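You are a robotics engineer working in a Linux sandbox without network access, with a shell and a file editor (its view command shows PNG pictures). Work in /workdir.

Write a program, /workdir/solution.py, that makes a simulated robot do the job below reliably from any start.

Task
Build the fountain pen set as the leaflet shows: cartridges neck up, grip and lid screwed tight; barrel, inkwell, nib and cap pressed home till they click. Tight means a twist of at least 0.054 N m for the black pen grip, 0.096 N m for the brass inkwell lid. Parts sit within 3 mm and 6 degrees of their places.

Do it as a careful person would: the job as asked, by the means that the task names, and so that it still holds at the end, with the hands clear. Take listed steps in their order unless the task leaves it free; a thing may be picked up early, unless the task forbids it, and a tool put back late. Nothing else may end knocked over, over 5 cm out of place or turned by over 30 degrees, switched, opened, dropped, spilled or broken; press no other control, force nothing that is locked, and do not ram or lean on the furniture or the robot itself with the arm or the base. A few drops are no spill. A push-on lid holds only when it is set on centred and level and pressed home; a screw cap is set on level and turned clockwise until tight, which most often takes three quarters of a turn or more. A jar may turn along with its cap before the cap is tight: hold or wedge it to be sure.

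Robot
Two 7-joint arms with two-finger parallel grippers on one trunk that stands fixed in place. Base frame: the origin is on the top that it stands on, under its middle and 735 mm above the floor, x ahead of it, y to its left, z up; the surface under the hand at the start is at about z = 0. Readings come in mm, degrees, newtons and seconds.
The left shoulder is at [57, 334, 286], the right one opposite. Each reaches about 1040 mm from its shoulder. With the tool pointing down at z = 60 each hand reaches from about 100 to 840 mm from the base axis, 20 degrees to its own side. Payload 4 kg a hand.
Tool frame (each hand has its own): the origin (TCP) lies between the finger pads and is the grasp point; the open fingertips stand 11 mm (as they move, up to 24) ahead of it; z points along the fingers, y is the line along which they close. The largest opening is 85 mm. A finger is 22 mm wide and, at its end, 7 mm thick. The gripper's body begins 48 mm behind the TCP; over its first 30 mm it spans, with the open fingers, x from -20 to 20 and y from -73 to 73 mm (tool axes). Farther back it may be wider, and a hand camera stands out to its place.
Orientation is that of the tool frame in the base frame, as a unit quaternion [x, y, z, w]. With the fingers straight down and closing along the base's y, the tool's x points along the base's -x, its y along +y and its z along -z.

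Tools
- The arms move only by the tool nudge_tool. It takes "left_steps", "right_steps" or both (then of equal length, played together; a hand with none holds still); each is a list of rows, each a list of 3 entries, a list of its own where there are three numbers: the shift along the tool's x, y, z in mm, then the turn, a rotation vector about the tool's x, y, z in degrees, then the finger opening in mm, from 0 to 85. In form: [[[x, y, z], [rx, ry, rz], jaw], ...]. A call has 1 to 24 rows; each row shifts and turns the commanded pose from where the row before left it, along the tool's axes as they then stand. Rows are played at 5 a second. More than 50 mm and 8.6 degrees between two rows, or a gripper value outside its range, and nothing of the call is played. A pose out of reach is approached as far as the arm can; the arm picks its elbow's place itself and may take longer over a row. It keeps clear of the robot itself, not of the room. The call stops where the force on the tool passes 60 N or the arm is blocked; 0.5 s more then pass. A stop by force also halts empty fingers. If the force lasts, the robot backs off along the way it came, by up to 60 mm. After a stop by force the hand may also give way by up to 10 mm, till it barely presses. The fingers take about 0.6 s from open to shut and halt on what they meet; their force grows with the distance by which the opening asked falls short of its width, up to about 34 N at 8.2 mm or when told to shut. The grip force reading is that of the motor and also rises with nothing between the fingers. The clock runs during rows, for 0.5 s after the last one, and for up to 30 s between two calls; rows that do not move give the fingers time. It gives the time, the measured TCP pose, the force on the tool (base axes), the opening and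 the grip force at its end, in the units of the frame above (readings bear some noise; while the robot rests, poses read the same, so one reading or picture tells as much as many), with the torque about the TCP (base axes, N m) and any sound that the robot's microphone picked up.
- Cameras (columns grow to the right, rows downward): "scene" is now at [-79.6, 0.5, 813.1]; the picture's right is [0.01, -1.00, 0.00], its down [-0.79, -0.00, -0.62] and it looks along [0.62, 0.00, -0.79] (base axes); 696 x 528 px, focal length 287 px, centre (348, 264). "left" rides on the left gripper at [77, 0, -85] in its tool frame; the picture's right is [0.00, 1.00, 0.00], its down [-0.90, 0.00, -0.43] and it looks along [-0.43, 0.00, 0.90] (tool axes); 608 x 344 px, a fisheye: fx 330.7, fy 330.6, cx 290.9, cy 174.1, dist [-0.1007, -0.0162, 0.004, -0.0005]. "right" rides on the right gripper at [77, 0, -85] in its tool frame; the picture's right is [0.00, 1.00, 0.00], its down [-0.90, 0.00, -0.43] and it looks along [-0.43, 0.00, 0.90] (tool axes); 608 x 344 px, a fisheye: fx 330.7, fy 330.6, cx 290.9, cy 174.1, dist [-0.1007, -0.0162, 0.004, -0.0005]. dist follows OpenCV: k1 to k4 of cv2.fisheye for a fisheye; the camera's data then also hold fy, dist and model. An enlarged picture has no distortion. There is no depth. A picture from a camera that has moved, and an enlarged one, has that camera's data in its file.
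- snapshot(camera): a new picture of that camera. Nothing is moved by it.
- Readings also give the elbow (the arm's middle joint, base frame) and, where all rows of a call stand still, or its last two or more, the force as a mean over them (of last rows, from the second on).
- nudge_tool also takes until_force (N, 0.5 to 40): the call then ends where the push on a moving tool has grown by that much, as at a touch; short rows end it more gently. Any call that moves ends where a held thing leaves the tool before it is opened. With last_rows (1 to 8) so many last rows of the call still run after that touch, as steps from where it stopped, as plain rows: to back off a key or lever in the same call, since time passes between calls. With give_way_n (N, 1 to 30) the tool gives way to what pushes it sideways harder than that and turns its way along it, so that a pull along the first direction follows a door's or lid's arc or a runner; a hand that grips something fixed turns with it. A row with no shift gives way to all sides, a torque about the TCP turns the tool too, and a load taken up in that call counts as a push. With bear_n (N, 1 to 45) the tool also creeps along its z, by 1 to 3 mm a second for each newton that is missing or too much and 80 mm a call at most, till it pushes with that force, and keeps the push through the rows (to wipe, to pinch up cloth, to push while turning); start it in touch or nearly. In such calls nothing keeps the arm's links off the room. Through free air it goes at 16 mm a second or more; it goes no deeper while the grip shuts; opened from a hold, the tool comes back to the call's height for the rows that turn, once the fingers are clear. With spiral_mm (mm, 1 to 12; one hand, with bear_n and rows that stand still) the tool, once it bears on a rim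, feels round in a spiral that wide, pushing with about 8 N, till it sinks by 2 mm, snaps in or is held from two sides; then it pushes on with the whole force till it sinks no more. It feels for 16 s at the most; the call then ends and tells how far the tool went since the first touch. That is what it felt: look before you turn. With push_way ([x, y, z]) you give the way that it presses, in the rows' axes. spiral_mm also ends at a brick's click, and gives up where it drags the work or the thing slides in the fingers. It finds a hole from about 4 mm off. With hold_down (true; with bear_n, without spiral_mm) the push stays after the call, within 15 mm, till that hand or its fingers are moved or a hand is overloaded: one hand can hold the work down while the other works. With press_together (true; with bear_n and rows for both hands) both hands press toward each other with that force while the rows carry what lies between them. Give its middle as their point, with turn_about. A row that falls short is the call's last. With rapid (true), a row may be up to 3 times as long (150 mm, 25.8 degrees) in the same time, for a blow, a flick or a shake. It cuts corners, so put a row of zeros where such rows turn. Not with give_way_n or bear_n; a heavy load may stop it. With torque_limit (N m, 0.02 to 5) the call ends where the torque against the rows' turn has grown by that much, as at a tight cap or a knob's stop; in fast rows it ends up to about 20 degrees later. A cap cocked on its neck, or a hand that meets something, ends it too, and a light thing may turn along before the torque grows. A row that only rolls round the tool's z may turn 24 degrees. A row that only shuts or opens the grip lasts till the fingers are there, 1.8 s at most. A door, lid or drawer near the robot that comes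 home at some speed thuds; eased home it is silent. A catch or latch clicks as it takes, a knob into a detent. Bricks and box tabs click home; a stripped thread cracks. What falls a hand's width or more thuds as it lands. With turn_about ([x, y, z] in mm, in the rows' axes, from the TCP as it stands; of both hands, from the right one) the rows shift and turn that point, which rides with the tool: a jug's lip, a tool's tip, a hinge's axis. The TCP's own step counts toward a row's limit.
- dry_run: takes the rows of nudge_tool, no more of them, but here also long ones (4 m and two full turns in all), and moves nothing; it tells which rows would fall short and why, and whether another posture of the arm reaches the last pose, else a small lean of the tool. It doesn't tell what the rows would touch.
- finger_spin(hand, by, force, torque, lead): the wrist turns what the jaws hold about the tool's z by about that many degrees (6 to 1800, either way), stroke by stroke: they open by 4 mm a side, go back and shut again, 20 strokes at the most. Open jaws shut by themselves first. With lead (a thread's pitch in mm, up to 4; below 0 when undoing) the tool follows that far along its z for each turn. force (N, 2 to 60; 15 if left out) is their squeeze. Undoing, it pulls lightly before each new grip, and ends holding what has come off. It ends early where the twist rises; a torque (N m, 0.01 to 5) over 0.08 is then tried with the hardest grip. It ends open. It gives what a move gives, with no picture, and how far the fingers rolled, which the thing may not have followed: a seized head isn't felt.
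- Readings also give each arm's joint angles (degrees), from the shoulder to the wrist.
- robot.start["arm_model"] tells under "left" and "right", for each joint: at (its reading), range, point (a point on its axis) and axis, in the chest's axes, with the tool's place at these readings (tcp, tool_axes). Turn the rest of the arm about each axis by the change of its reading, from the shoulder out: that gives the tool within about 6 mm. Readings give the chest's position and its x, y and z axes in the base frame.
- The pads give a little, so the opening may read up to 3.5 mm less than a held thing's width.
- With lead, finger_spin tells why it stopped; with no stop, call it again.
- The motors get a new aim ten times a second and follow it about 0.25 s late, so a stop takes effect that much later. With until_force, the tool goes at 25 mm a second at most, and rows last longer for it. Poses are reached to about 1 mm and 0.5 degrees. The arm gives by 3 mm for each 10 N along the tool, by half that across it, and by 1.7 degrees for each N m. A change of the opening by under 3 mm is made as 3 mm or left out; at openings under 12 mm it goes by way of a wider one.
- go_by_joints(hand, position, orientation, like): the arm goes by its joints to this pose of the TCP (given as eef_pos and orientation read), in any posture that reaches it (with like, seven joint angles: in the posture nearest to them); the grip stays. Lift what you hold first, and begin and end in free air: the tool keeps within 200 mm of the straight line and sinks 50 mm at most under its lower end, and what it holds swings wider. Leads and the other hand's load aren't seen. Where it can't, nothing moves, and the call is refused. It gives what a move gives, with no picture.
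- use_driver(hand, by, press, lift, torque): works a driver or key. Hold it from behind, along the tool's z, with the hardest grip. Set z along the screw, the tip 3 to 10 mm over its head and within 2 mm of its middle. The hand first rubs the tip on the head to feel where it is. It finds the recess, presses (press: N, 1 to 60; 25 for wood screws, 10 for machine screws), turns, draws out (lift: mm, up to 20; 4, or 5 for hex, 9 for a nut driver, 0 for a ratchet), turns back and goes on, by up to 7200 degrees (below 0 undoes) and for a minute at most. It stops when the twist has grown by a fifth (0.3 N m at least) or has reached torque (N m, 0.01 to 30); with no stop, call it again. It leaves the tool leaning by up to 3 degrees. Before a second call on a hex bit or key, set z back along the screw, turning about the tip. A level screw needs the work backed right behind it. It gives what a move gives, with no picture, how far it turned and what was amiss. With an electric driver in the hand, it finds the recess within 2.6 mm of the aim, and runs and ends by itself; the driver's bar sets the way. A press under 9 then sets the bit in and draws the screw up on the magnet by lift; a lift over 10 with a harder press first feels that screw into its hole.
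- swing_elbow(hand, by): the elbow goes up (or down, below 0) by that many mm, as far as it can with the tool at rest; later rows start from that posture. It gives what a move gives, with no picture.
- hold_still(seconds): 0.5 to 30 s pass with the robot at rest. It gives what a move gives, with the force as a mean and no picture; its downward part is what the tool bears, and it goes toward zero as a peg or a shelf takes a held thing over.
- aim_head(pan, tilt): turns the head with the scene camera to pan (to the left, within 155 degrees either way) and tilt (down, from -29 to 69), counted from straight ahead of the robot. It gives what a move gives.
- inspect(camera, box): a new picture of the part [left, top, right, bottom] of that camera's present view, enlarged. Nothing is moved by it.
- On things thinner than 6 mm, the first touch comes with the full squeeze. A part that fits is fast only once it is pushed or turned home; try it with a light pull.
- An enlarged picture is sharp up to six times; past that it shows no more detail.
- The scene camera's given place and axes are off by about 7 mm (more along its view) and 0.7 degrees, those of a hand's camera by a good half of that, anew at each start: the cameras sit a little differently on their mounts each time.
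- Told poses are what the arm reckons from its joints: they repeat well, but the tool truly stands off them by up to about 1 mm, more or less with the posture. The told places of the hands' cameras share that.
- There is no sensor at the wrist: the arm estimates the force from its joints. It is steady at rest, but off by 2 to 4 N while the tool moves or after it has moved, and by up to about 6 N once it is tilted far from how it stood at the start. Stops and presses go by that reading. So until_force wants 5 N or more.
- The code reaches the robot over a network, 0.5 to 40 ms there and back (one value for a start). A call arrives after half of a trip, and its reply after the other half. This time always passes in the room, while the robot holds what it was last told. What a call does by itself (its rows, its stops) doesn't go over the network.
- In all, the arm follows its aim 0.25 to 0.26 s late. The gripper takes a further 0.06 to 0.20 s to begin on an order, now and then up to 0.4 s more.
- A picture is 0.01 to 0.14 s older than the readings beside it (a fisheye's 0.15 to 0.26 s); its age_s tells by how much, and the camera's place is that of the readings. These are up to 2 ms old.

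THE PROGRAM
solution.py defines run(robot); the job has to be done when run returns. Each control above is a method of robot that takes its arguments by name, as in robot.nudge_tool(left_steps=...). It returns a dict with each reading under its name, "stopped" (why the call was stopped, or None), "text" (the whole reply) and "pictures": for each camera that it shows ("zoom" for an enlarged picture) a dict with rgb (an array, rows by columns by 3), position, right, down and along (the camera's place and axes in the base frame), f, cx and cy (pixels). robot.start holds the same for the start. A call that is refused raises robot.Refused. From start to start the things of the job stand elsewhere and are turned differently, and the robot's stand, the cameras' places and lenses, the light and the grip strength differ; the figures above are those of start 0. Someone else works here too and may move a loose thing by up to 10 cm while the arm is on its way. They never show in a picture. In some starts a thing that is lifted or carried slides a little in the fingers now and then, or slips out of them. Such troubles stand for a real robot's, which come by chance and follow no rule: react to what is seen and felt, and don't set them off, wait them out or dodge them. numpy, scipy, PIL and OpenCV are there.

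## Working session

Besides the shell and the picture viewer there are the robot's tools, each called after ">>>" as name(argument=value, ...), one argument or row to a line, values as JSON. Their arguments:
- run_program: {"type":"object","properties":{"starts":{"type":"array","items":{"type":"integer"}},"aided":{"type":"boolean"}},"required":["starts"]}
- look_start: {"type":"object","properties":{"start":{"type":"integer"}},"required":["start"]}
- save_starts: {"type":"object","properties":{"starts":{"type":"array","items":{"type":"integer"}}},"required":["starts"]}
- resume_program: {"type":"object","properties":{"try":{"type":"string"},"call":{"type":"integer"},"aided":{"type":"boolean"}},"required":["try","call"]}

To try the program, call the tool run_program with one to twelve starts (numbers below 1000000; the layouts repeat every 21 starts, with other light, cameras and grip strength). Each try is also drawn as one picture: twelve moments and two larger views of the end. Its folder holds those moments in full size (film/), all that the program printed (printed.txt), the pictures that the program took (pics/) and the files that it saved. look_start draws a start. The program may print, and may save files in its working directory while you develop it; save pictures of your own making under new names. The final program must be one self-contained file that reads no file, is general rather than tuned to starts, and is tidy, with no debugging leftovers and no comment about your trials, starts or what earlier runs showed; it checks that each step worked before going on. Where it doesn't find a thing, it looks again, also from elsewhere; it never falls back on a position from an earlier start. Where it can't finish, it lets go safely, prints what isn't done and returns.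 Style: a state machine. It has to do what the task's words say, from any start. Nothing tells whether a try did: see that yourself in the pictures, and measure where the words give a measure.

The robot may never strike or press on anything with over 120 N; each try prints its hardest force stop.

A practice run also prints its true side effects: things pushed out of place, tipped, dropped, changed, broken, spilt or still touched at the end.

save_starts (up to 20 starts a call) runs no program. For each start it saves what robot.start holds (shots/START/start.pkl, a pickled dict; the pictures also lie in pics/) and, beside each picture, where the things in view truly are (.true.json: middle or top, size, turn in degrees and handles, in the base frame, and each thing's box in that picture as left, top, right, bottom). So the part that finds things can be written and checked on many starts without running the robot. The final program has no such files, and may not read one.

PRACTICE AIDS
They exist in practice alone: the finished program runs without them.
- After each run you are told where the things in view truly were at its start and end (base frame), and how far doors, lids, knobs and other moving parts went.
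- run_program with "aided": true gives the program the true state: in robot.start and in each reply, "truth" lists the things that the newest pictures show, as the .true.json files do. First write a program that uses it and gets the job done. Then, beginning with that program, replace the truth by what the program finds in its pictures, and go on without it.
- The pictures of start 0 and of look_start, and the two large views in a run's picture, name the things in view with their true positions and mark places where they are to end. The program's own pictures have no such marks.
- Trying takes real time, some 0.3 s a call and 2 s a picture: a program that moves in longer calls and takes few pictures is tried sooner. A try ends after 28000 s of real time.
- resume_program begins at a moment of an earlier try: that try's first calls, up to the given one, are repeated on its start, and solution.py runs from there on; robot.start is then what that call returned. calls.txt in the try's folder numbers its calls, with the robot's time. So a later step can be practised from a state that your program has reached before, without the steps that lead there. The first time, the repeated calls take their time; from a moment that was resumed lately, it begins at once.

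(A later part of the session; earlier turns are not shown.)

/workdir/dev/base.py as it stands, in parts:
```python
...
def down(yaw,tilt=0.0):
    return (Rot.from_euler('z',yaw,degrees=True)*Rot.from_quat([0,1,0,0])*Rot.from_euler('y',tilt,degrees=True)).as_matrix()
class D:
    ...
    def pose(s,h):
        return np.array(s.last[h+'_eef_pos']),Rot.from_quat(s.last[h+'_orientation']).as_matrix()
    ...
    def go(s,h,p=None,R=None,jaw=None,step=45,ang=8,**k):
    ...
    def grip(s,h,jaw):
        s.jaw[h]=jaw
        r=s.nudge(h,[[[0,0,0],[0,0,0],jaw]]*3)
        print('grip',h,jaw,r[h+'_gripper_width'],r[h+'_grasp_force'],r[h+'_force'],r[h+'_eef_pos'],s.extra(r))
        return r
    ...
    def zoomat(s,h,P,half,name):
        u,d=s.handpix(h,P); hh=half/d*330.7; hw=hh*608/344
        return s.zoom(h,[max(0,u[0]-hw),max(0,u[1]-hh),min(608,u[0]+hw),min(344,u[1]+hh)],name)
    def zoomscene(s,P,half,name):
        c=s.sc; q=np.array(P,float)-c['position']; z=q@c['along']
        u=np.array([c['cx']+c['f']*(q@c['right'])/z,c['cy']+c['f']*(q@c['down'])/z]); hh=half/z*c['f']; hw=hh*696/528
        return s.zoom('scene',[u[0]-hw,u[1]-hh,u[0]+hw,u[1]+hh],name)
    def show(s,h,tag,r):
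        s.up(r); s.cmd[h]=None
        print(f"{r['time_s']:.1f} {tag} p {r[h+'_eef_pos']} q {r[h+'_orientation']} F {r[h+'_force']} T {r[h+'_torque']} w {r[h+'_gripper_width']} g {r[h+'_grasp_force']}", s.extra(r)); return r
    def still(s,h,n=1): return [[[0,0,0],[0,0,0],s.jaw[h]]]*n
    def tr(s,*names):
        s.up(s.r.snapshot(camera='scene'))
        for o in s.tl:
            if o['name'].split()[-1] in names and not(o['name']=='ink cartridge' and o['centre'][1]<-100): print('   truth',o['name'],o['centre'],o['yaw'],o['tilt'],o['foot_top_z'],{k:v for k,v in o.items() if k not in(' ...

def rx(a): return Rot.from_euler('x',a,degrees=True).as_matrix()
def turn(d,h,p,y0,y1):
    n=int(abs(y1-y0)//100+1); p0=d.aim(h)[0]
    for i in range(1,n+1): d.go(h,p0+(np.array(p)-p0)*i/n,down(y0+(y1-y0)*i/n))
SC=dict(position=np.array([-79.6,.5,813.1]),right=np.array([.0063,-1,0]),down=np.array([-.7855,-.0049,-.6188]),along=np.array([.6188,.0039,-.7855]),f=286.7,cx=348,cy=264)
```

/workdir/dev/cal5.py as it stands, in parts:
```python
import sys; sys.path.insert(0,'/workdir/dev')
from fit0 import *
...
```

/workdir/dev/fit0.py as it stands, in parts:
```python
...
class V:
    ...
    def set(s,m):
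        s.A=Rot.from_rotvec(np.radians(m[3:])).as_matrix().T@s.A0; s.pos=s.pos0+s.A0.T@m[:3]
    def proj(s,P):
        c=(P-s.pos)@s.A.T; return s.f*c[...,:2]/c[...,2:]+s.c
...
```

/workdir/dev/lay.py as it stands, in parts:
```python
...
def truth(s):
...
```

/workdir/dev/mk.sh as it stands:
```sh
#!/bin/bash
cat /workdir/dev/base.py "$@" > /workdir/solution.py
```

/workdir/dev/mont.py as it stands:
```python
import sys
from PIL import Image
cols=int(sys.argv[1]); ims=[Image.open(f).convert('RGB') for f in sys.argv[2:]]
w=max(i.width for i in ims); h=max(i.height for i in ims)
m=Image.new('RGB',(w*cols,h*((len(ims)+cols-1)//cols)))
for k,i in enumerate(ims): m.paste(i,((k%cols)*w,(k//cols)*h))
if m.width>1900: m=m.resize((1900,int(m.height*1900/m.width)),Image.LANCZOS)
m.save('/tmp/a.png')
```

>>> resume_program(
  try="013_start0",
  call=155,
  aided=true,
)

```text
start 0: the program ran to its end; ended at 342 s after 53 calls; force stops 0; side effects: none; picture: runs/014_start0/film.png
truly, at the start (base frame, mm): green marble stand middle [243.0, 188.0, 33.0], turned -93.0 degrees; ink cartridge middle [223.0, -162.0, 46.0], turned -91.0 degrees; ink cartridge middle [222.0, -207.0, 46.0], turned -91.0 degrees; ink cartridge middle [221.0, -252.0, 46.0], turned -91.0 degrees; six-sided pen barrel middle [368.0, 62.0, 44.0], turned -91.0 degrees; black pen grip middle [407.0, -123.0, 16.0], turned -137.0 degrees; gold pen nib middle [371.0, 172.0, 30.0], turned -91.0 degrees; peach pen cap middle [280.0, 328.0, 17.0], turned -146.0 degrees; blue inkwell middle [275.0, -131.0, 29.0], turned 139.0 degrees; brass inkwell lid middle [368.0, -333.0, 16.0], turned -166.0 degrees; pen set leaflet middle [578.0, -19.0, 133.0], turned -90.0 degrees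; cream craft board middle [297.0, -6.0, 12.0], turned -91.0 degrees
truly, at the end (base frame, mm): green marble stand middle [244.0, 188.0, 33.0], turned -93.0 degrees; ink cartridge middle [222.0, -207.0, 46.0], turned -91.0 degrees; ink cartridge middle [221.0, -252.0, 46.0], turned -91.0 degrees; six-sided pen barrel middle [244.0, 188.0, 66.0], turned -93.0 degrees; black pen grip middle [245.0, 187.0, 112.0], turned 94.0 degrees; peach pen cap middle [245.0, 187.0, 133.0], turned 135.0 degrees; blue inkwell middle [275.0, -131.0, 29.0], turned 139.0 degrees; brass inkwell lid middle [368.0, -333.0, 16.0], turned -166.0 degrees; orange t-shirt middle [211.0, 587.0, 38.0], its own corners (two of the hem, then the upper outer ends) [[138.0, 587.0, 1.0], [210.0, 601.0, 1.0], [264.0, 494.0, 1.0], [162.0, 672.0, 1.0]], the middle of its top edge [290.0, 578.0, 7.0], 19% lying open; cream craft board middle [297.0, -6.0, 12.0], turned -91.0 degrees; pen set leaflet middle [578.0, -19.0, 133.0], turned -90.0 degrees
.51 310.91  35.  ] err [-0.31  0.29 -0.1 ] [0. 0. 0.] F [-1.6, -0.6, 1.3] T [0.07, -0.26, -0.02] w 29.9 g 0.2 
grip right 0 16.7 33.7 [-1.6, -0.5, 1.4] [284.2, 311.2, 35.0] 
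   truth peach pen cap [275.0, 325.0, 219.0] -146.0 90 [206.0, 231.0] {}
   truth peach pen cap [330.0, 5.0, 219.0] 146.0 45 [191.0, 246.0] {}
309.7 go left [330.    23.13 237.68] err [ 0.4  -0.03 -0.08] [0.   0.06 0.15] F [2.4, 1.1, 0.0] T [-0.19, 0.33, -0.07] w 31.2 g 0.1 
grip left 0 16.7 34.0 [2.8, 0.9, 0.3] [330.6, 23.2, 238.0] 
grip right 30 30.4 0.0 [-2.7, -2.4, 0.3] [330.1, -19.7, 219.9] 
   truth peach pen cap [328.0, 52.0, 265.0] 146.0 45 [238.0, 293.0] {}
   truth peach pen cap [244.0, 189.0, 199.0] 136.0 1 [172.0, 226.0] {}
325.7 go left [245.9 186.  150. ] err [-0.4  0.2 32.2] [ 0.08 -0.08  0.  ] F [1.0, 0.5, 0.5] T [-0.2, 0.29, -0.04] w 16.7 g 34.2 stopped in row 8 (left hand): UF
   truth black pen grip [245.0, 187.0, 112.0] 96.0 1 [94.0, 129.0] {}
   truth gold pen nib [246.0, 187.0, 136.0] -91.0 1 [119.0, 153.0] {}
   truth peach pen cap [245.0, 187.0, 156.0] 136.0 1 [129.0, 183.0] {}
328.3 bear 10 p [246.1, 185.9, 174.1] q [0.706, 0.708, 0.003, -0.001] F [-0.6, 0.8, 1.3] T [-0.12, 0.33, 0.03] w 16.7 g 33.3 
   truth peach pen cap [246.0, 187.0, 148.0] 136.0 1 [121.0, 175.0] {}
329.8 bear 16 p [245.9, 185.9, 161.2] q [0.706, 0.708, 0.002, -0.003] F [-1.7, 3.3, 5.0] T [-0.15, 0.25, 0.02] w 16.7 g 34.2 
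   truth peach pen cap [245.0, 187.0, 135.0] 136.0 1 [108.0, 162.0] {}
331.4 bear 22 p [246.4, 184.6, 160.1] q [0.706, 0.708, 0.003, -0.003] F [-2.2, 4.2, 20.8] T [-0.06, 0.38, -0.05] w 16.7 g 34.6 
   truth peach pen cap [246.0, 186.0, 134.0] 135.0 1 [107.0, 161.0] {}
332.9 bear 28 p [246.8, 184.0, 156.2] q [0.705, 0.709, -0.001, -0.003] F [-3.5, 2.6, 24.0] T [-0.23, 0.55, 0.11] w 16.7 g 34.3 heard: snap
   truth peach pen cap [246.0, 185.0, 133.0] 134.0 2 [105.0, 160.0] {}
grip left 30 29.7 0.2 [1.3, 0.4, 1.1] [246.3, 184.4, 156.3] 
336.4 go left [245.  187.5 205. ] err [-0.9  0.7 -7.4] [ 0.   -0.97 -0.  ] F [2.3, 1.4, 0.2] T [-0.3, 0.41, -0.2] w 29.7 g 0.2 
   truth green marble stand [244.0, 188.0, 33.0] -93.0 0 [9.0, 57.0] {}
   truth six-sided pen barrel [244.0, 188.0, 66.0] -93.0 2 [31.0, 101.0] {}
   truth black pen grip [245.0, 187.0, 112.0] 94.0 2 [94.0, 129.0] {}
   truth peach pen cap [245.0, 187.0, 133.0] 135.0 2 [106.0, 160.0] {}
342.5 go left [400. 560. 330.] err [ 1.6  0.1 -1.7] [-0.34  0.34 -0.57] F [-1.0, 0.2, -1.4] T [-0.14, -0.21, -0.05] w 29.7 g 0.0
```

```bash
cd /workdir && python dev/mont.py 4 runs/014_start0/{k0,k1,k2,k3,k4,k5,k6,k7,k8,k6s,k8s}.png; tail -1 runs/014_start0/calls.txt
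```

```text
208 342.5 s nudge_tool
```

View /tmp/a.png

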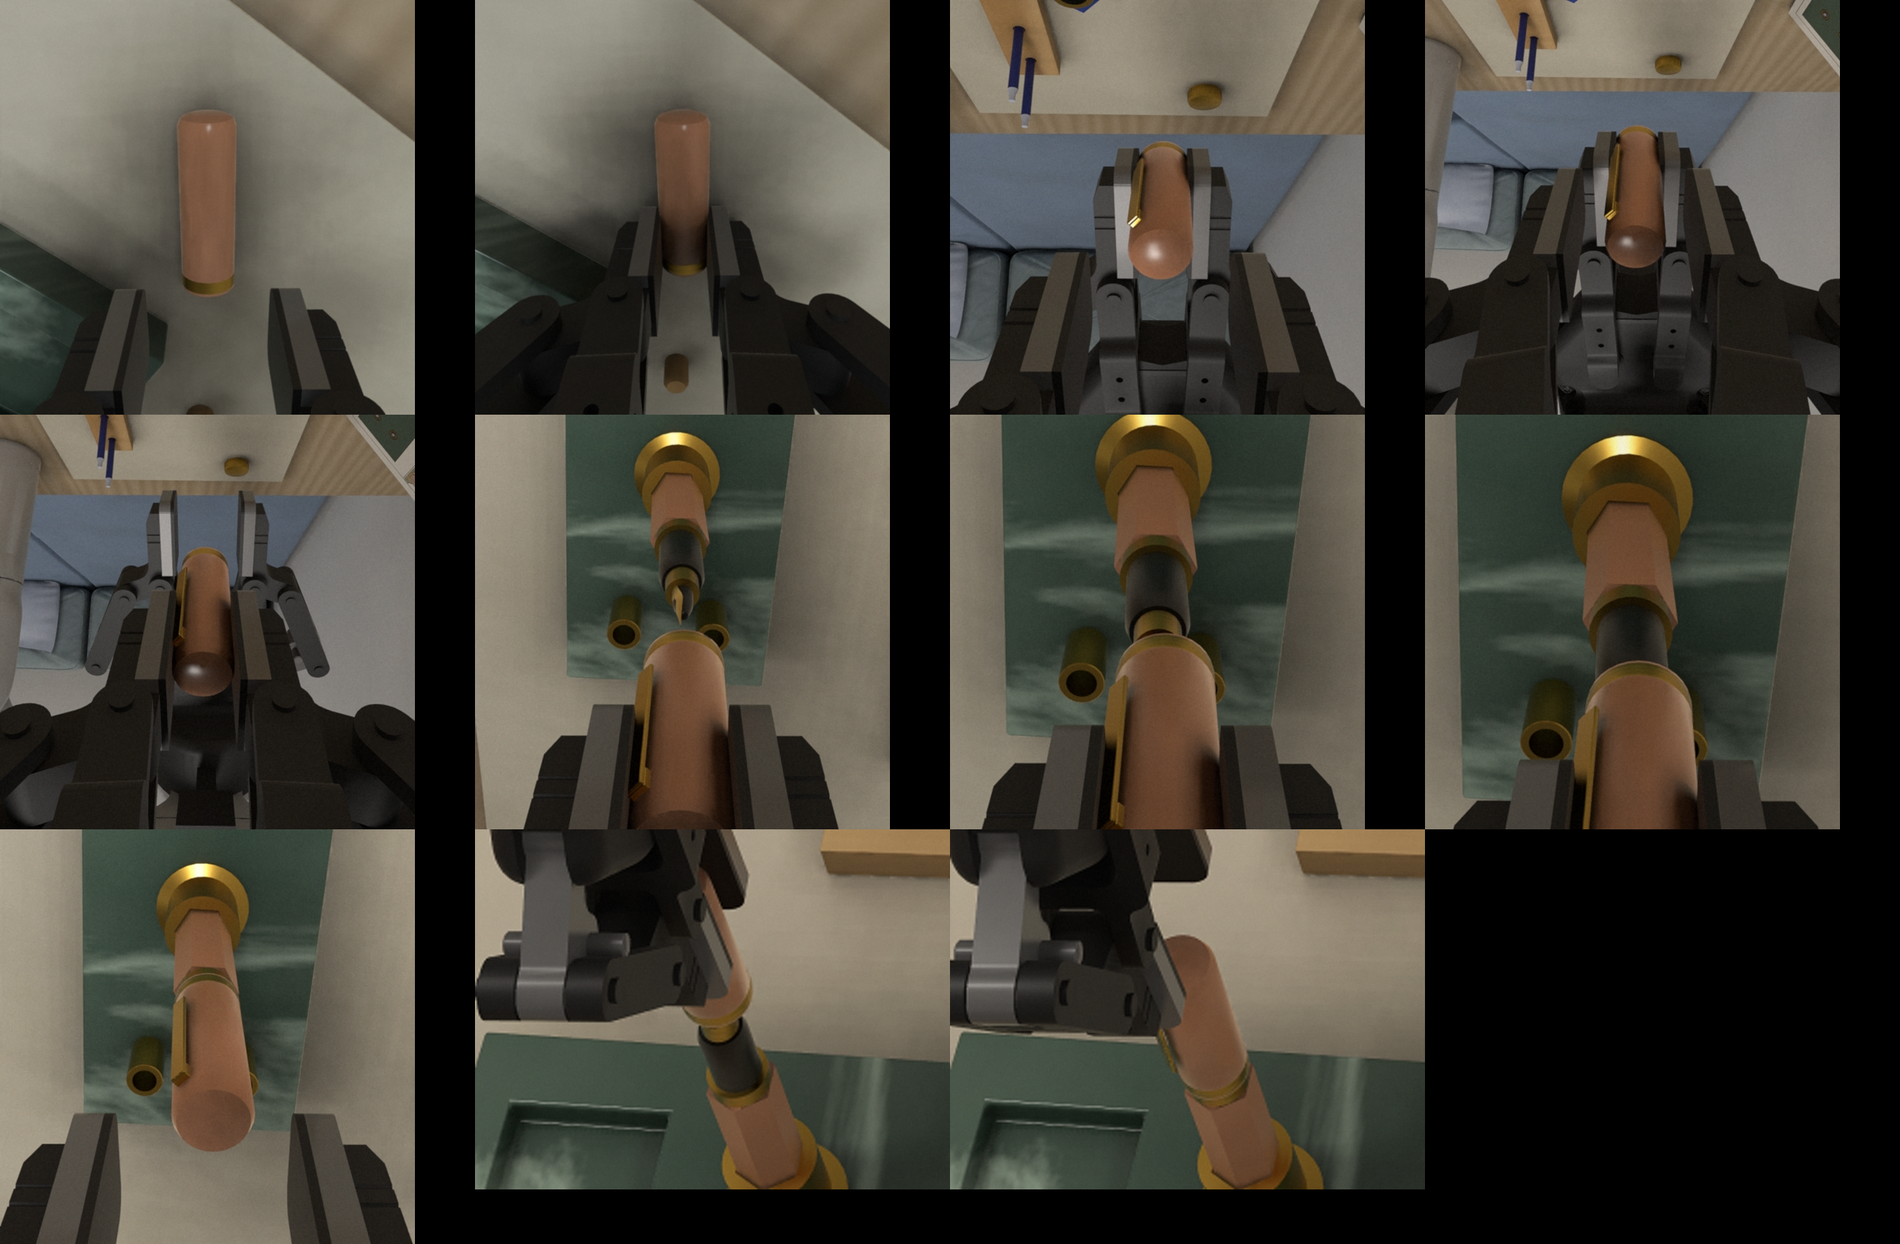

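```bash
cd /workdir
cat > dev/e12.py <<'E'
def run(robot):
    d=D(robot); d.sc=SC; d.jaw['left']=28; d.jaw['right']=62
    h='right'; c=np.array([275,-131,0.]); u=np.array([np.cos(np.radians(-92.9)),np.sin(np.radians(-92.9)),0]); P=np.array([244,188,0])-58*u
    d.go(h,c+[0,0,200],down(-131)); d.go(h,c+[0,0,90]); d.zoomat(h,c+[0,0,35],35,'i0')
    d.go(h,c+[0,0,47],step=5,until_force=8); d.grip(h,0); d.zoomat(h,c+[0,0,35],35,'i1'); d.go(h,c+[0,0,240]); d.tr('inkwell')
    d.go(h,P+[0,0,240],down(-92.9)); d.tr('inkwell'); e=P[:2]-np.array(d.truth['inkwell']['centre'][:2]); T=np.r_[d.pose(h)[0][:2]+e,0]
    d.go(h,T+[0,0,120],step=10,until_force=8); d.go(h,T+[0,0,78],step=5,until_force=8); d.zoomat(h,P+[0,0,35],35,'i2'); d.zoomscene(P+[0,0,100],110,'i2s'); d.tr('inkwell')
    d.go(h,T+[0,0,50],step=2,until_force=6); d.tr('inkwell'); d.zoomat(h,P+[0,0,35],35,'i3')
    for b in (10,16,22,28,36):
        r=robot.nudge_tool(right_steps=d.still(h,5),bear_n=b); d.show(h,'bear %d'%b,r); d.tr('inkwell')
        if 'heard' in r['text']: break
    d.grip(h,60); d.go(h,T+[0,0,110]); d.zoomat(h,P+[0,0,50],35,'i4'); d.tr('inkwell','stand','cap')
    d.go(h,T+[0,0,240]); c=np.array([368,-333,0.])
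    d.go(h,c+[0,0,240],jaw=50); d.go(h,c+[0,0,70]); d.zoomat(h,c+[0,0,16],25,'l0')
    d.go(h,c+[0,0,34.5],step=3,until_force=8); d.grip(h,0); d.zoomat(h,c+[0,0,16],25,'l1'); d.go(h,c+[0,0,240]); d.tr('lid')
    d.go(h,P+[0,0,240]); d.tr('lid','inkwell'); e=np.array(d.truth['inkwell']['centre'][:2])-np.array(d.truth['lid']['centre'][:2]); T=np.r_[d.pose(h)[0][:2]+e,0]
    d.go(h,T+[0,0,100],step=10,until_force=8); d.zoomat(h,P+[0,0,65],25,'l2'); d.tr('lid')
    d.go(h,T+[0,0,70],step=2,until_force=6); d.zoomat(h,P+[0,0,65],25,'l3'); d.tr('lid'); d.zoomscene(P+[0,0,100],110,'l3s')
E
dev/mk.sh dev/e12.py
```

```text
(no output)
```

>>> resume_program(
  try="014_start0",
  call=208,
  aided=true,
)

```text
start 0: the program ran to its end; ended at 405 s after 46 calls; force stops 0; side effects: set well lid is still touched; picture: runs/015_start0/film.png
truly, at the start (base frame, mm): green marble stand middle [243.0, 188.0, 33.0], turned -93.0 degrees; ink cartridge middle [223.0, -162.0, 46.0], turned -91.0 degrees; ink cartridge middle [222.0, -207.0, 46.0], turned -91.0 degrees; ink cartridge middle [221.0, -252.0, 46.0], turned -91.0 degrees; six-sided pen barrel middle [368.0, 62.0, 44.0], turned -91.0 degrees; black pen grip middle [407.0, -123.0, 16.0], turned -137.0 degrees; gold pen nib middle [371.0, 172.0, 30.0], turned -91.0 degrees; peach pen cap middle [280.0, 328.0, 17.0], turned -146.0 degrees; blue inkwell middle [275.0, -131.0, 29.0], turned 139.0 degrees; brass inkwell lid middle [368.0, -333.0, 16.0], turned -166.0 degrees; pen set leaflet middle [578.0, -19.0, 133.0], turned -90.0 degrees; cream craft board middle [297.0, -6.0, 12.0], turned -91.0 degrees
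truly, at the end (base frame, mm): green marble stand middle [244.0, 188.0, 33.0], turned -93.0 degrees; six-sided pen barrel middle [244.0, 188.0, 66.0], turned -93.0 degrees; black pen grip middle [245.0, 187.0, 112.0], turned 95.0 degrees; gold pen nib middle [245.0, 186.0, 136.0], turned -92.0 degrees; peach pen cap middle [244.0, 187.0, 133.0], turned 135.0 degrees; blue inkwell middle [246.0, 246.0, 42.0], turned 177.0 degrees; brass inkwell lid middle [246.0, 246.0, 65.0], turned -166.0 degrees; cream craft board middle [297.0, -6.0, 12.0], turned -91.0 degrees; orange t-shirt middle [211.0, 587.0, 38.0], its own corners (two of the hem, then the upper outer ends) [[138.0, 587.0, 1.0], [210.0, 601.0, 1.0], [264.0, 494.0, 1.0], [162.0, 672.0, 1.0]], the middle of its top edge [290.0, 578.0, 7.0], 19% lying open; pen set leaflet middle [578.0, -19.0, 133.0], turned -90.0 degrees
201.0, 241.0] {}
   truth blue inkwell [248.0, 246.0, 222.0] 177.0 1 [202.0, 242.0] {}
360.7 go right [245.83 246.03 120.  ] err [ 1.37  0.77 -0.1 ] [ 0.08  0.08 -0.08] F [0.7, -1.1, -1.7] T [0.1, 0.14, -0.02] w 42.0 g 33.7 
363.0 go right [245.83 246.03  78.  ] err [ 0.07  0.17 -0.1 ] [0. 0. 0.] F [0.7, -1.1, -0.2] T [0.05, 0.14, -0.06] w 42.0 g 33.3 
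   truth blue inkwell [247.0, 246.0, 59.0] 177.0 0 [39.0, 79.0] {}
366.3 go right [245.83 246.03  50.  ] err [ 0.57  0.37 24.3 ] [-0.33 -0.15  0.08] F [0.8, -0.9, 0.9] T [0.09, 0.2, 0.01] w 42.0 g 33.5 stopped in row 6 (right hand): UF
   truth blue inkwell [247.0, 246.0, 55.0] 177.0 0 [35.0, 76.0] {}
368.7 bear 10 p [246.6, 246.3, 73.5] q [0.724, 0.69, -0.005, 0.004] F [0.4, -2.5, 8.6] T [-0.06, 0.2, -0.05] w 42.0 g 33.6 
   truth blue inkwell [247.0, 246.0, 55.0] 177.0 1 [34.0, 75.0] {}
370.2 bear 16 p [247.4, 247.4, 72.6] q [0.724, 0.69, -0.006, 0.007] F [0.7, -1.7, 15.0] T [-0.48, 0.26, -0.1] w 42.0 g 33.8 
   truth blue inkwell [248.0, 247.0, 54.0] 177.0 1 [33.0, 74.0] {}
371.7 bear 22 p [246.2, 246.4, 60.4] q [0.725, 0.689, -0.006, 0.001] F [-0.9, -4.2, 17.3] T [-0.41, 0.4, -0.06] w 42.0 g 33.6 heard: snap
   truth blue inkwell [247.0, 246.0, 42.0] 177.0 0 [22.0, 62.0] {}
grip right 60 60.5 0.1 [1.3, -0.2, 1.8] [246.2, 246.5, 60.4] 
375.0 go right [245.83 246.03 110.  ] err [ -0.83  -1.63 -10.3 ] [ 0.64 -0.5   0.16] F [-0.8, -1.7, 0.1] T [0.15, 0.05, -0.15] w 60.5 g 0.0 
   truth green marble stand [244.0, 188.0, 33.0] -93.0 0 [9.0, 57.0] {}
   truth peach pen cap [245.0, 186.0, 133.0] 135.0 2 [106.0, 161.0] {}
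   truth blue inkwell [247.0, 246.0, 42.0] 177.0 0 [22.0, 62.0] {}
386.0 go right [ 368.  -333.    34.5] err [-0.3  1.8 -0.8] [ 0.08 -0.08  0.  ] F [0.5, -1.3, 0.4] T [0.05, 0.14, 0.02] w 50.4 g 0.0 
grip right 0 32.3 33.9 [0.6, -1.1, 0.3] [367.7, -331.2, 33.9] 
   truth brass inkwell lid [369.0, -336.0, 222.0] -166.0 0 [215.0, 228.0] {}
   truth blue inkwell [247.0, 246.0, 42.0] 177.0 0 [22.0, 62.0] {}
   truth brass inkwell lid [248.0, 243.0, 220.0] -166.0 0 [213.0, 226.0] {}
400.0 go right [246.2 248.1 100. ] err [-0.4  0.4 -0.1] [0. 0. 0.] F [1.2, -1.5, 0.4] T [0.16, 0.26, 0.05] w 32.3 g 34.1 
   truth brass inkwell lid [247.0, 246.0, 82.0] -166.0 0 [75.0, 88.0] {}
403.7 go right [246.2 248.1  70. ] err [-0.5  0.1 13.4] [0. 0. 0.] F [0.8, -1.0, 0.4] T [0.19, 0.19, -0.06] w 32.3 g 33.5 stopped in row 12 (right hand): UF
   truth brass inkwell lid [246.0, 246.0, 65.0] -166.0 0 [58.0, 71.0] {}
```

```bash
cd /workdir && head -8 runs/015_start0/printed.txt; python dev/mont.py 4 runs/015_start0/{i0,i1,i2,i3,i4,l0,l1,l2,l3,i2s,l3s}.png; tail -1 runs/015_start0/calls.txt
```

```text
349.2 go right [ 275. -131.   47.] err [0.2 0.1 0.4] [ 0.05 -0.1   0.  ] F [0.6, -0.9, -0.8] T [0.06, 0.22, -0.01] w 62.5 g 0.0 
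grip right 0 42.0 33.3 [0.5, -0.9, -0.8] [275.2, -130.8, 47.6] 
   truth blue inkwell [275.0, -132.0, 221.0] 139.0 0 [201.0, 241.0] {}
   truth blue inkwell [248.0, 246.0, 222.0] 177.0 1 [202.0, 242.0] {}
360.7 go right [245.83 246.03 120.  ] err [ 1.37  0.77 -0.1 ] [ 0.08  0.08 -0.08] F [0.7, -1.1, -1.7] T [0.1, 0.14, -0.02] w 42.0 g 33.7 
363.0 go right [245.83 246.03  78.  ] err [ 0.07  0.17 -0.1 ] [0. 0. 0.] F [0.7, -1.1, -0.2] T [0.05, 0.14, -0.06] w 42.0 g 33.3 
   truth blue inkwell [247.0, 246.0, 59.0] 177.0 0 [39.0, 79.0] {}
366.3 go right [245.83 246.03  50.  ] err [ 0.57  0.37 24.3 ] [-0.33 -0.15  0.08] F [0.8, -0.9, 0.9] T [0.09, 0.2, 0.01] w 42.0 g 33.5 stopped in row 6 (right hand): UF
254 405.2 s inspect
```

View /tmp/a.png

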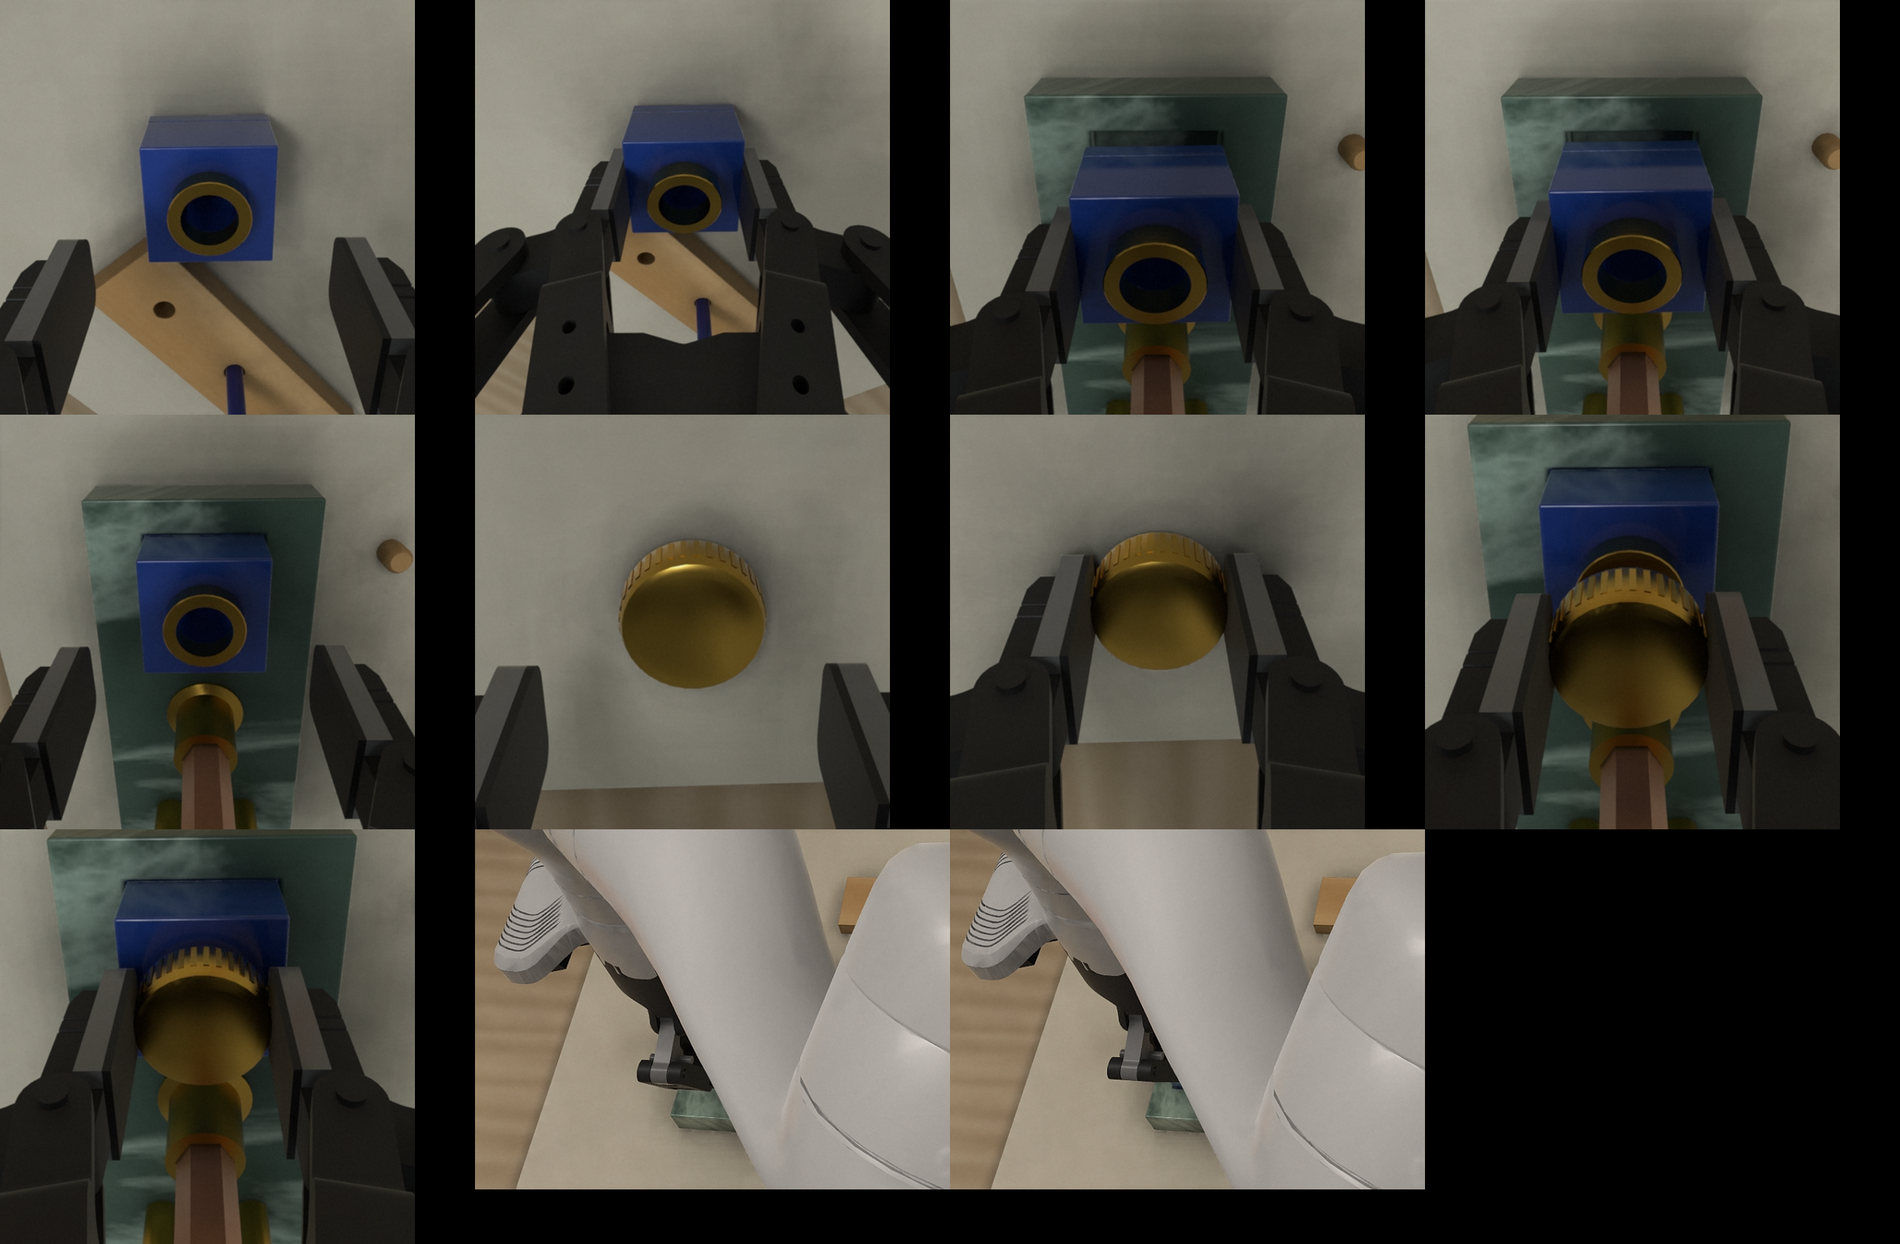

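```bash
cd /workdir
cat > dev/e13.py <<'E'
def run(robot):
    d=D(robot); d.sc=SC; d.jaw['left']=85; d.jaw['right']=42
    h='right'; S=np.array([245,187,0.])
    # silhouettes: left camera looks level at the right hand
    G=np.array([350,-130,200.])
    d.go(h,G,down(-90))
    RL=rx(-90+25.5)@down(270)
    turn(d,'left',[380,330,330],180,270); d.go('left',[350,120,330],RL)
    for yaw,j in((-90,42),(-180,42),(-180,85),(-180,8),(-180,25)):
        d.go(h,G,down(yaw),jaw=j); d.grip(h,j); d.zoomat('left',G+[0,0,70],120,'h%d_%d'%(-yaw,j))
    d.go('left',[380,330,330],down(270)); turn(d,'left',[400,560,330],270,180)
    d.go(h,G+[0,0,40],down(-90),jaw=42)
    for off,yaw in((58,0),(50,0),(44,0),(58,30),(58,50),(58,70),(58,90),(58,180)):
        T=S+[0,off,0]
        d.go(h,T+[0,0,215]); d.go(h,T+[0,0,215],down(-90-yaw)); print('probe',off,yaw)
        d.go(h,T+[0,0,58],step=7,until_force=5)
        d.go(h,T+[0,0,215])
    d.tr('cap','stand')
E
dev/mk.sh dev/e13.py
```

```text
(no output)
```

>>> resume_program(
  try="014_start0",
  call=208,
  aided=true,
)

```text
start 0: the program ran to its end; ended at 456 s after 54 calls; force stops 0; side effects: none; picture: runs/016_start0/film.png
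truly, at the start (base frame, mm): green marble stand middle [243.0, 188.0, 33.0], turned -93.0 degrees; ink cartridge middle [223.0, -162.0, 46.0], turned -91.0 degrees; ink cartridge middle [222.0, -207.0, 46.0], turned -91.0 degrees; ink cartridge middle [221.0, -252.0, 46.0], turned -91.0 degrees; six-sided pen barrel middle [368.0, 62.0, 44.0], turned -91.0 degrees; black pen grip middle [407.0, -123.0, 16.0], turned -137.0 degrees; gold pen nib middle [371.0, 172.0, 30.0], turned -91.0 degrees; peach pen cap middle [280.0, 328.0, 17.0], turned -146.0 degrees; blue inkwell middle [275.0, -131.0, 29.0], turned 139.0 degrees; brass inkwell lid middle [368.0, -333.0, 16.0], turned -166.0 degrees; pen set leaflet middle [578.0, -19.0, 133.0], turned -90.0 degrees; cream craft board middle [297.0, -6.0, 12.0], turned -91.0 degrees
truly, at the end (base frame, mm): green marble stand middle [244.0, 188.0, 33.0], turned -93.0 degrees; ink cartridge middle [222.0, -207.0, 46.0], turned -91.0 degrees; ink cartridge middle [221.0, -252.0, 46.0], turned -91.0 degrees; six-sided pen barrel middle [244.0, 188.0, 66.0], turned -93.0 degrees; peach pen cap middle [243.0, 189.0, 133.0], turned 135.0 degrees; blue inkwell middle [275.0, -131.0, 29.0], turned 139.0 degrees; brass inkwell lid middle [368.0, -333.0, 16.0], turned -166.0 degrees; cream craft board middle [297.0, -6.0, 12.0], turned -91.0 degrees; orange t-shirt middle [211.0, 587.0, 38.0], its own corners (two of the hem, then the upper outer ends) [[138.0, 587.0, 1.0], [210.0, 601.0, 1.0], [264.0, 494.0, 1.0], [162.0, 672.0, 1.0]], the middle of its top edge [290.0, 578.0, 7.0], 19% lying open; pen set leaflet middle [578.0, -19.0, 133.0], turned -90.0 degrees
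grip right 42 42.5 0.0 [0.9, -1.0, -0.5] [350.5, -129.4, 200.4] 
grip right 42 42.5 0.2 [1.4, -2.8, 0.6] [350.0, -130.5, 200.0] 
grip right 85 85.1 0.0 [1.5, -3.6, 1.0] [350.0, -130.4, 200.0] 
grip right 8 7.3 0.0 [1.2, -3.7, 0.5] [350.1, -129.3, 199.9] 
grip right 25 25.3 0.0 [0.3, -3.4, 0.4] [350.1, -130.3, 200.7] 
377.6 go right [245. 245. 215.] err [2.3 1.4 0.2] [-0.08  0.08 -0.16] F [0.0, -2.0, -1.6] T [0.3, 0.11, -0.13] w 42.0 g 0.0 
probe 58 0
385.6 go right [245. 245.  58.] err [-0.5  0.5 16.8] [-0.24 -0.08 -0.  ] F [0.5, 0.6, 1.4] T [-0.08, 0.17, -0.05] w 42.0 g 0.1 stopped in row 22 (right hand): UF
probe 50 0
394.8 go right [245. 237.  58.] err [-0.3 -0.7 18.1] [-0.32 -0.    0.49] F [1.0, 0.1, 1.2] T [-0.03, 0.18, 0.04] w 42.0 g 0.0 stopped in row 22 (right hand): UF
probe 44 0
404.1 go right [245. 231.  58.] err [ 0.   0.9 18.5] [-0.16  0.   -0.  ] F [0.6, -1.1, 0.0] T [0.1, 0.26, -0.11] w 42.0 g 0.1 stopped in row 23 (right hand): UF
probe 58 30
414.2 go right [245. 245.  58.] err [0.4 0.6 1. ] [-0.1  -0.06  0.26] F [0.4, -1.0, -0.4] T [0.09, 0.19, 0.06] w 42.0 g 0.1 
probe 58 50
424.2 go right [245. 245.  58.] err [-0.4  0.4 -0.1] [-0.11 -0.04  0.11] F [-0.4, -1.1, 0.0] T [0.12, -0.06, -0.02] w 42.0 g 0.0 
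probe 58 70
435.6 go right [245. 245.  58.] err [-0.4  0.2  0.2] [-0.11 -0.02  0.11] F [1.2, -0.3, 0.3] T [0.05, 0.28, -0.02] w 42.0 g 0.0 
probe 58 90
442.8 go right [245. 245.  58.] err [ 0.3  0.5 75.1] [-0.11 -0.    0.11] F [-1.1, -2.6, 0.1] T [0.34, -0.06, -0.09] w 42.0 g 0.1 stopped in row 13 (right hand): UF
probe 58 180
454.2 go right [245. 245.  58.] err [ 0.4 -0.1  7.9] [-0.08  0.08  0.16] F [0.8, -2.2, 0.2] T [0.14, 0.16, -0.03] w 42.0 g 0.0 stopped in row 23 (right hand): UF
   truth green marble stand [244.0, 188.0, 33.0] -93.0 0 [9.0, 57.0] {}
   truth peach pen cap [243.0, 189.0, 133.0] 135.0 0 [106.0, 160.0] {}
```

```bash
cd /workdir && python dev/mont.py 3 runs/016_start0/h{90_42,180_42,180_85,180_8,180_25}.png
```

```text
(no output)
```

View /tmp/a.png

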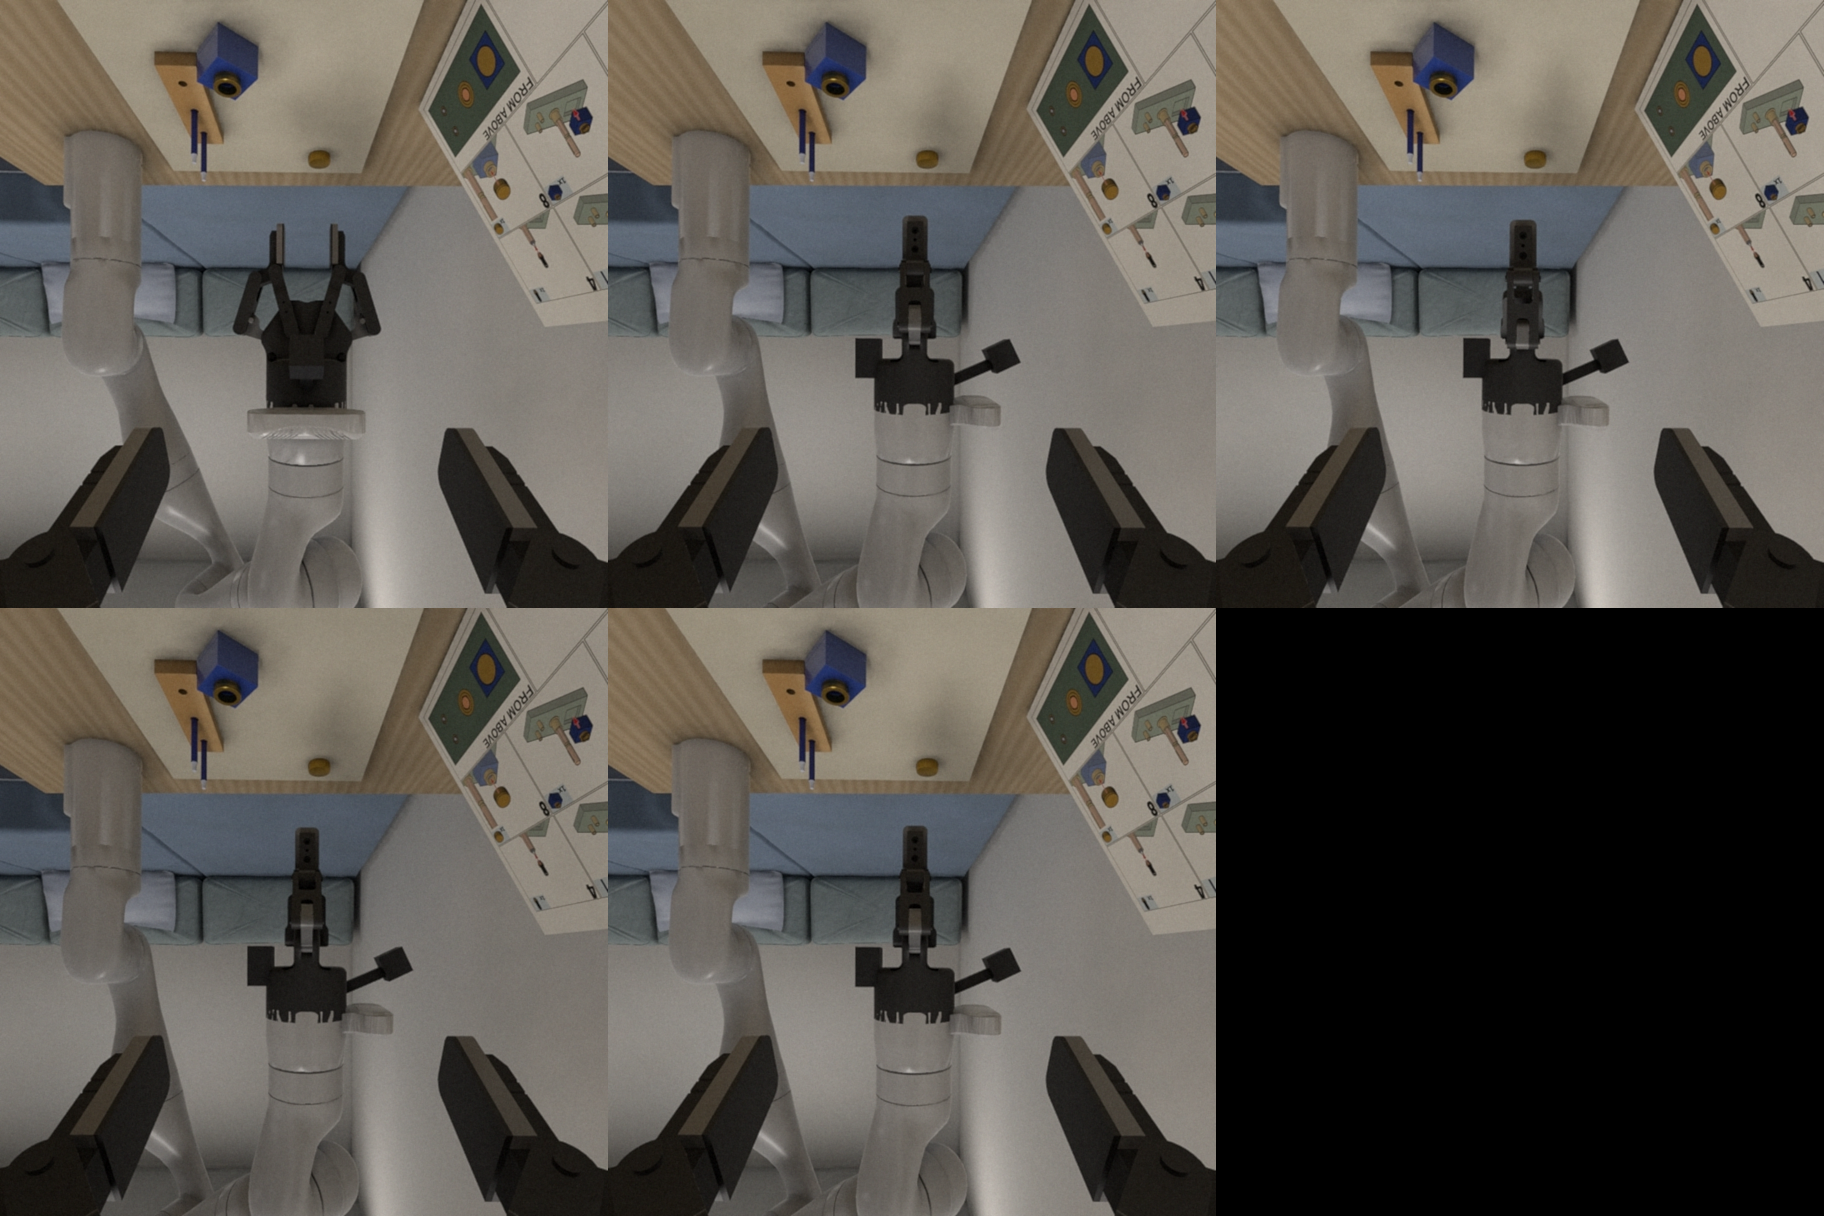

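```bash
cd /workdir && cat > dev/sil.py <<'E'
import sys; sys.path.insert(0,'/workdir/dev')
from fit0 import *
from PIL import Image
out=[]
for f,ax in(('h90_42',1),('h180_42',0)):
    v=V(f'/workdir/runs/016_start0/{f}.pkl'); v.set(np.array([0,-1.75,0.1,0.5,0.056,-0.28])); r=v.d['reading']; p=np.array(r['right_eef_pos']); R=Rot.from_quat(r['right_orientation']).as_matrix()
    k=4; a,z=np.meshgrid(np.arange(-110,110,1/k),np.arange(-200,40,1/k)); Q=np.zeros(a.shape+(3,)); Q[...,ax]=a; Q[...,2]=z
    uv=v.proj(Q@R.T+p).astype(np.float32); im=cv2.remap(v.rgb,uv[...,0],uv[...,1],cv2.INTER_CUBIC); im=(255*(im/255.)**.6).astype(np.uint8)
    for g in range(-100,101,20): cv2.line(im,((g+110)*k,0),((g+110)*k,960),(255,0,255),1); cv2.putText(im,str(g),((g+110)*k+2,14),0,.45,(255,255,0))
    for g in range(-200,40,20): cv2.line(im,(0,(g+200)*k),(880,(g+200)*k),(255,0,255),1); cv2.putText(im,str(g),(2,(g+200)*k-2),0,.45,(255,255,0))
    out.append(im)
Image.fromarray(np.hstack(out)).save('/tmp/a.png')
E
python dev/sil.py
```

```text
(no output)
```

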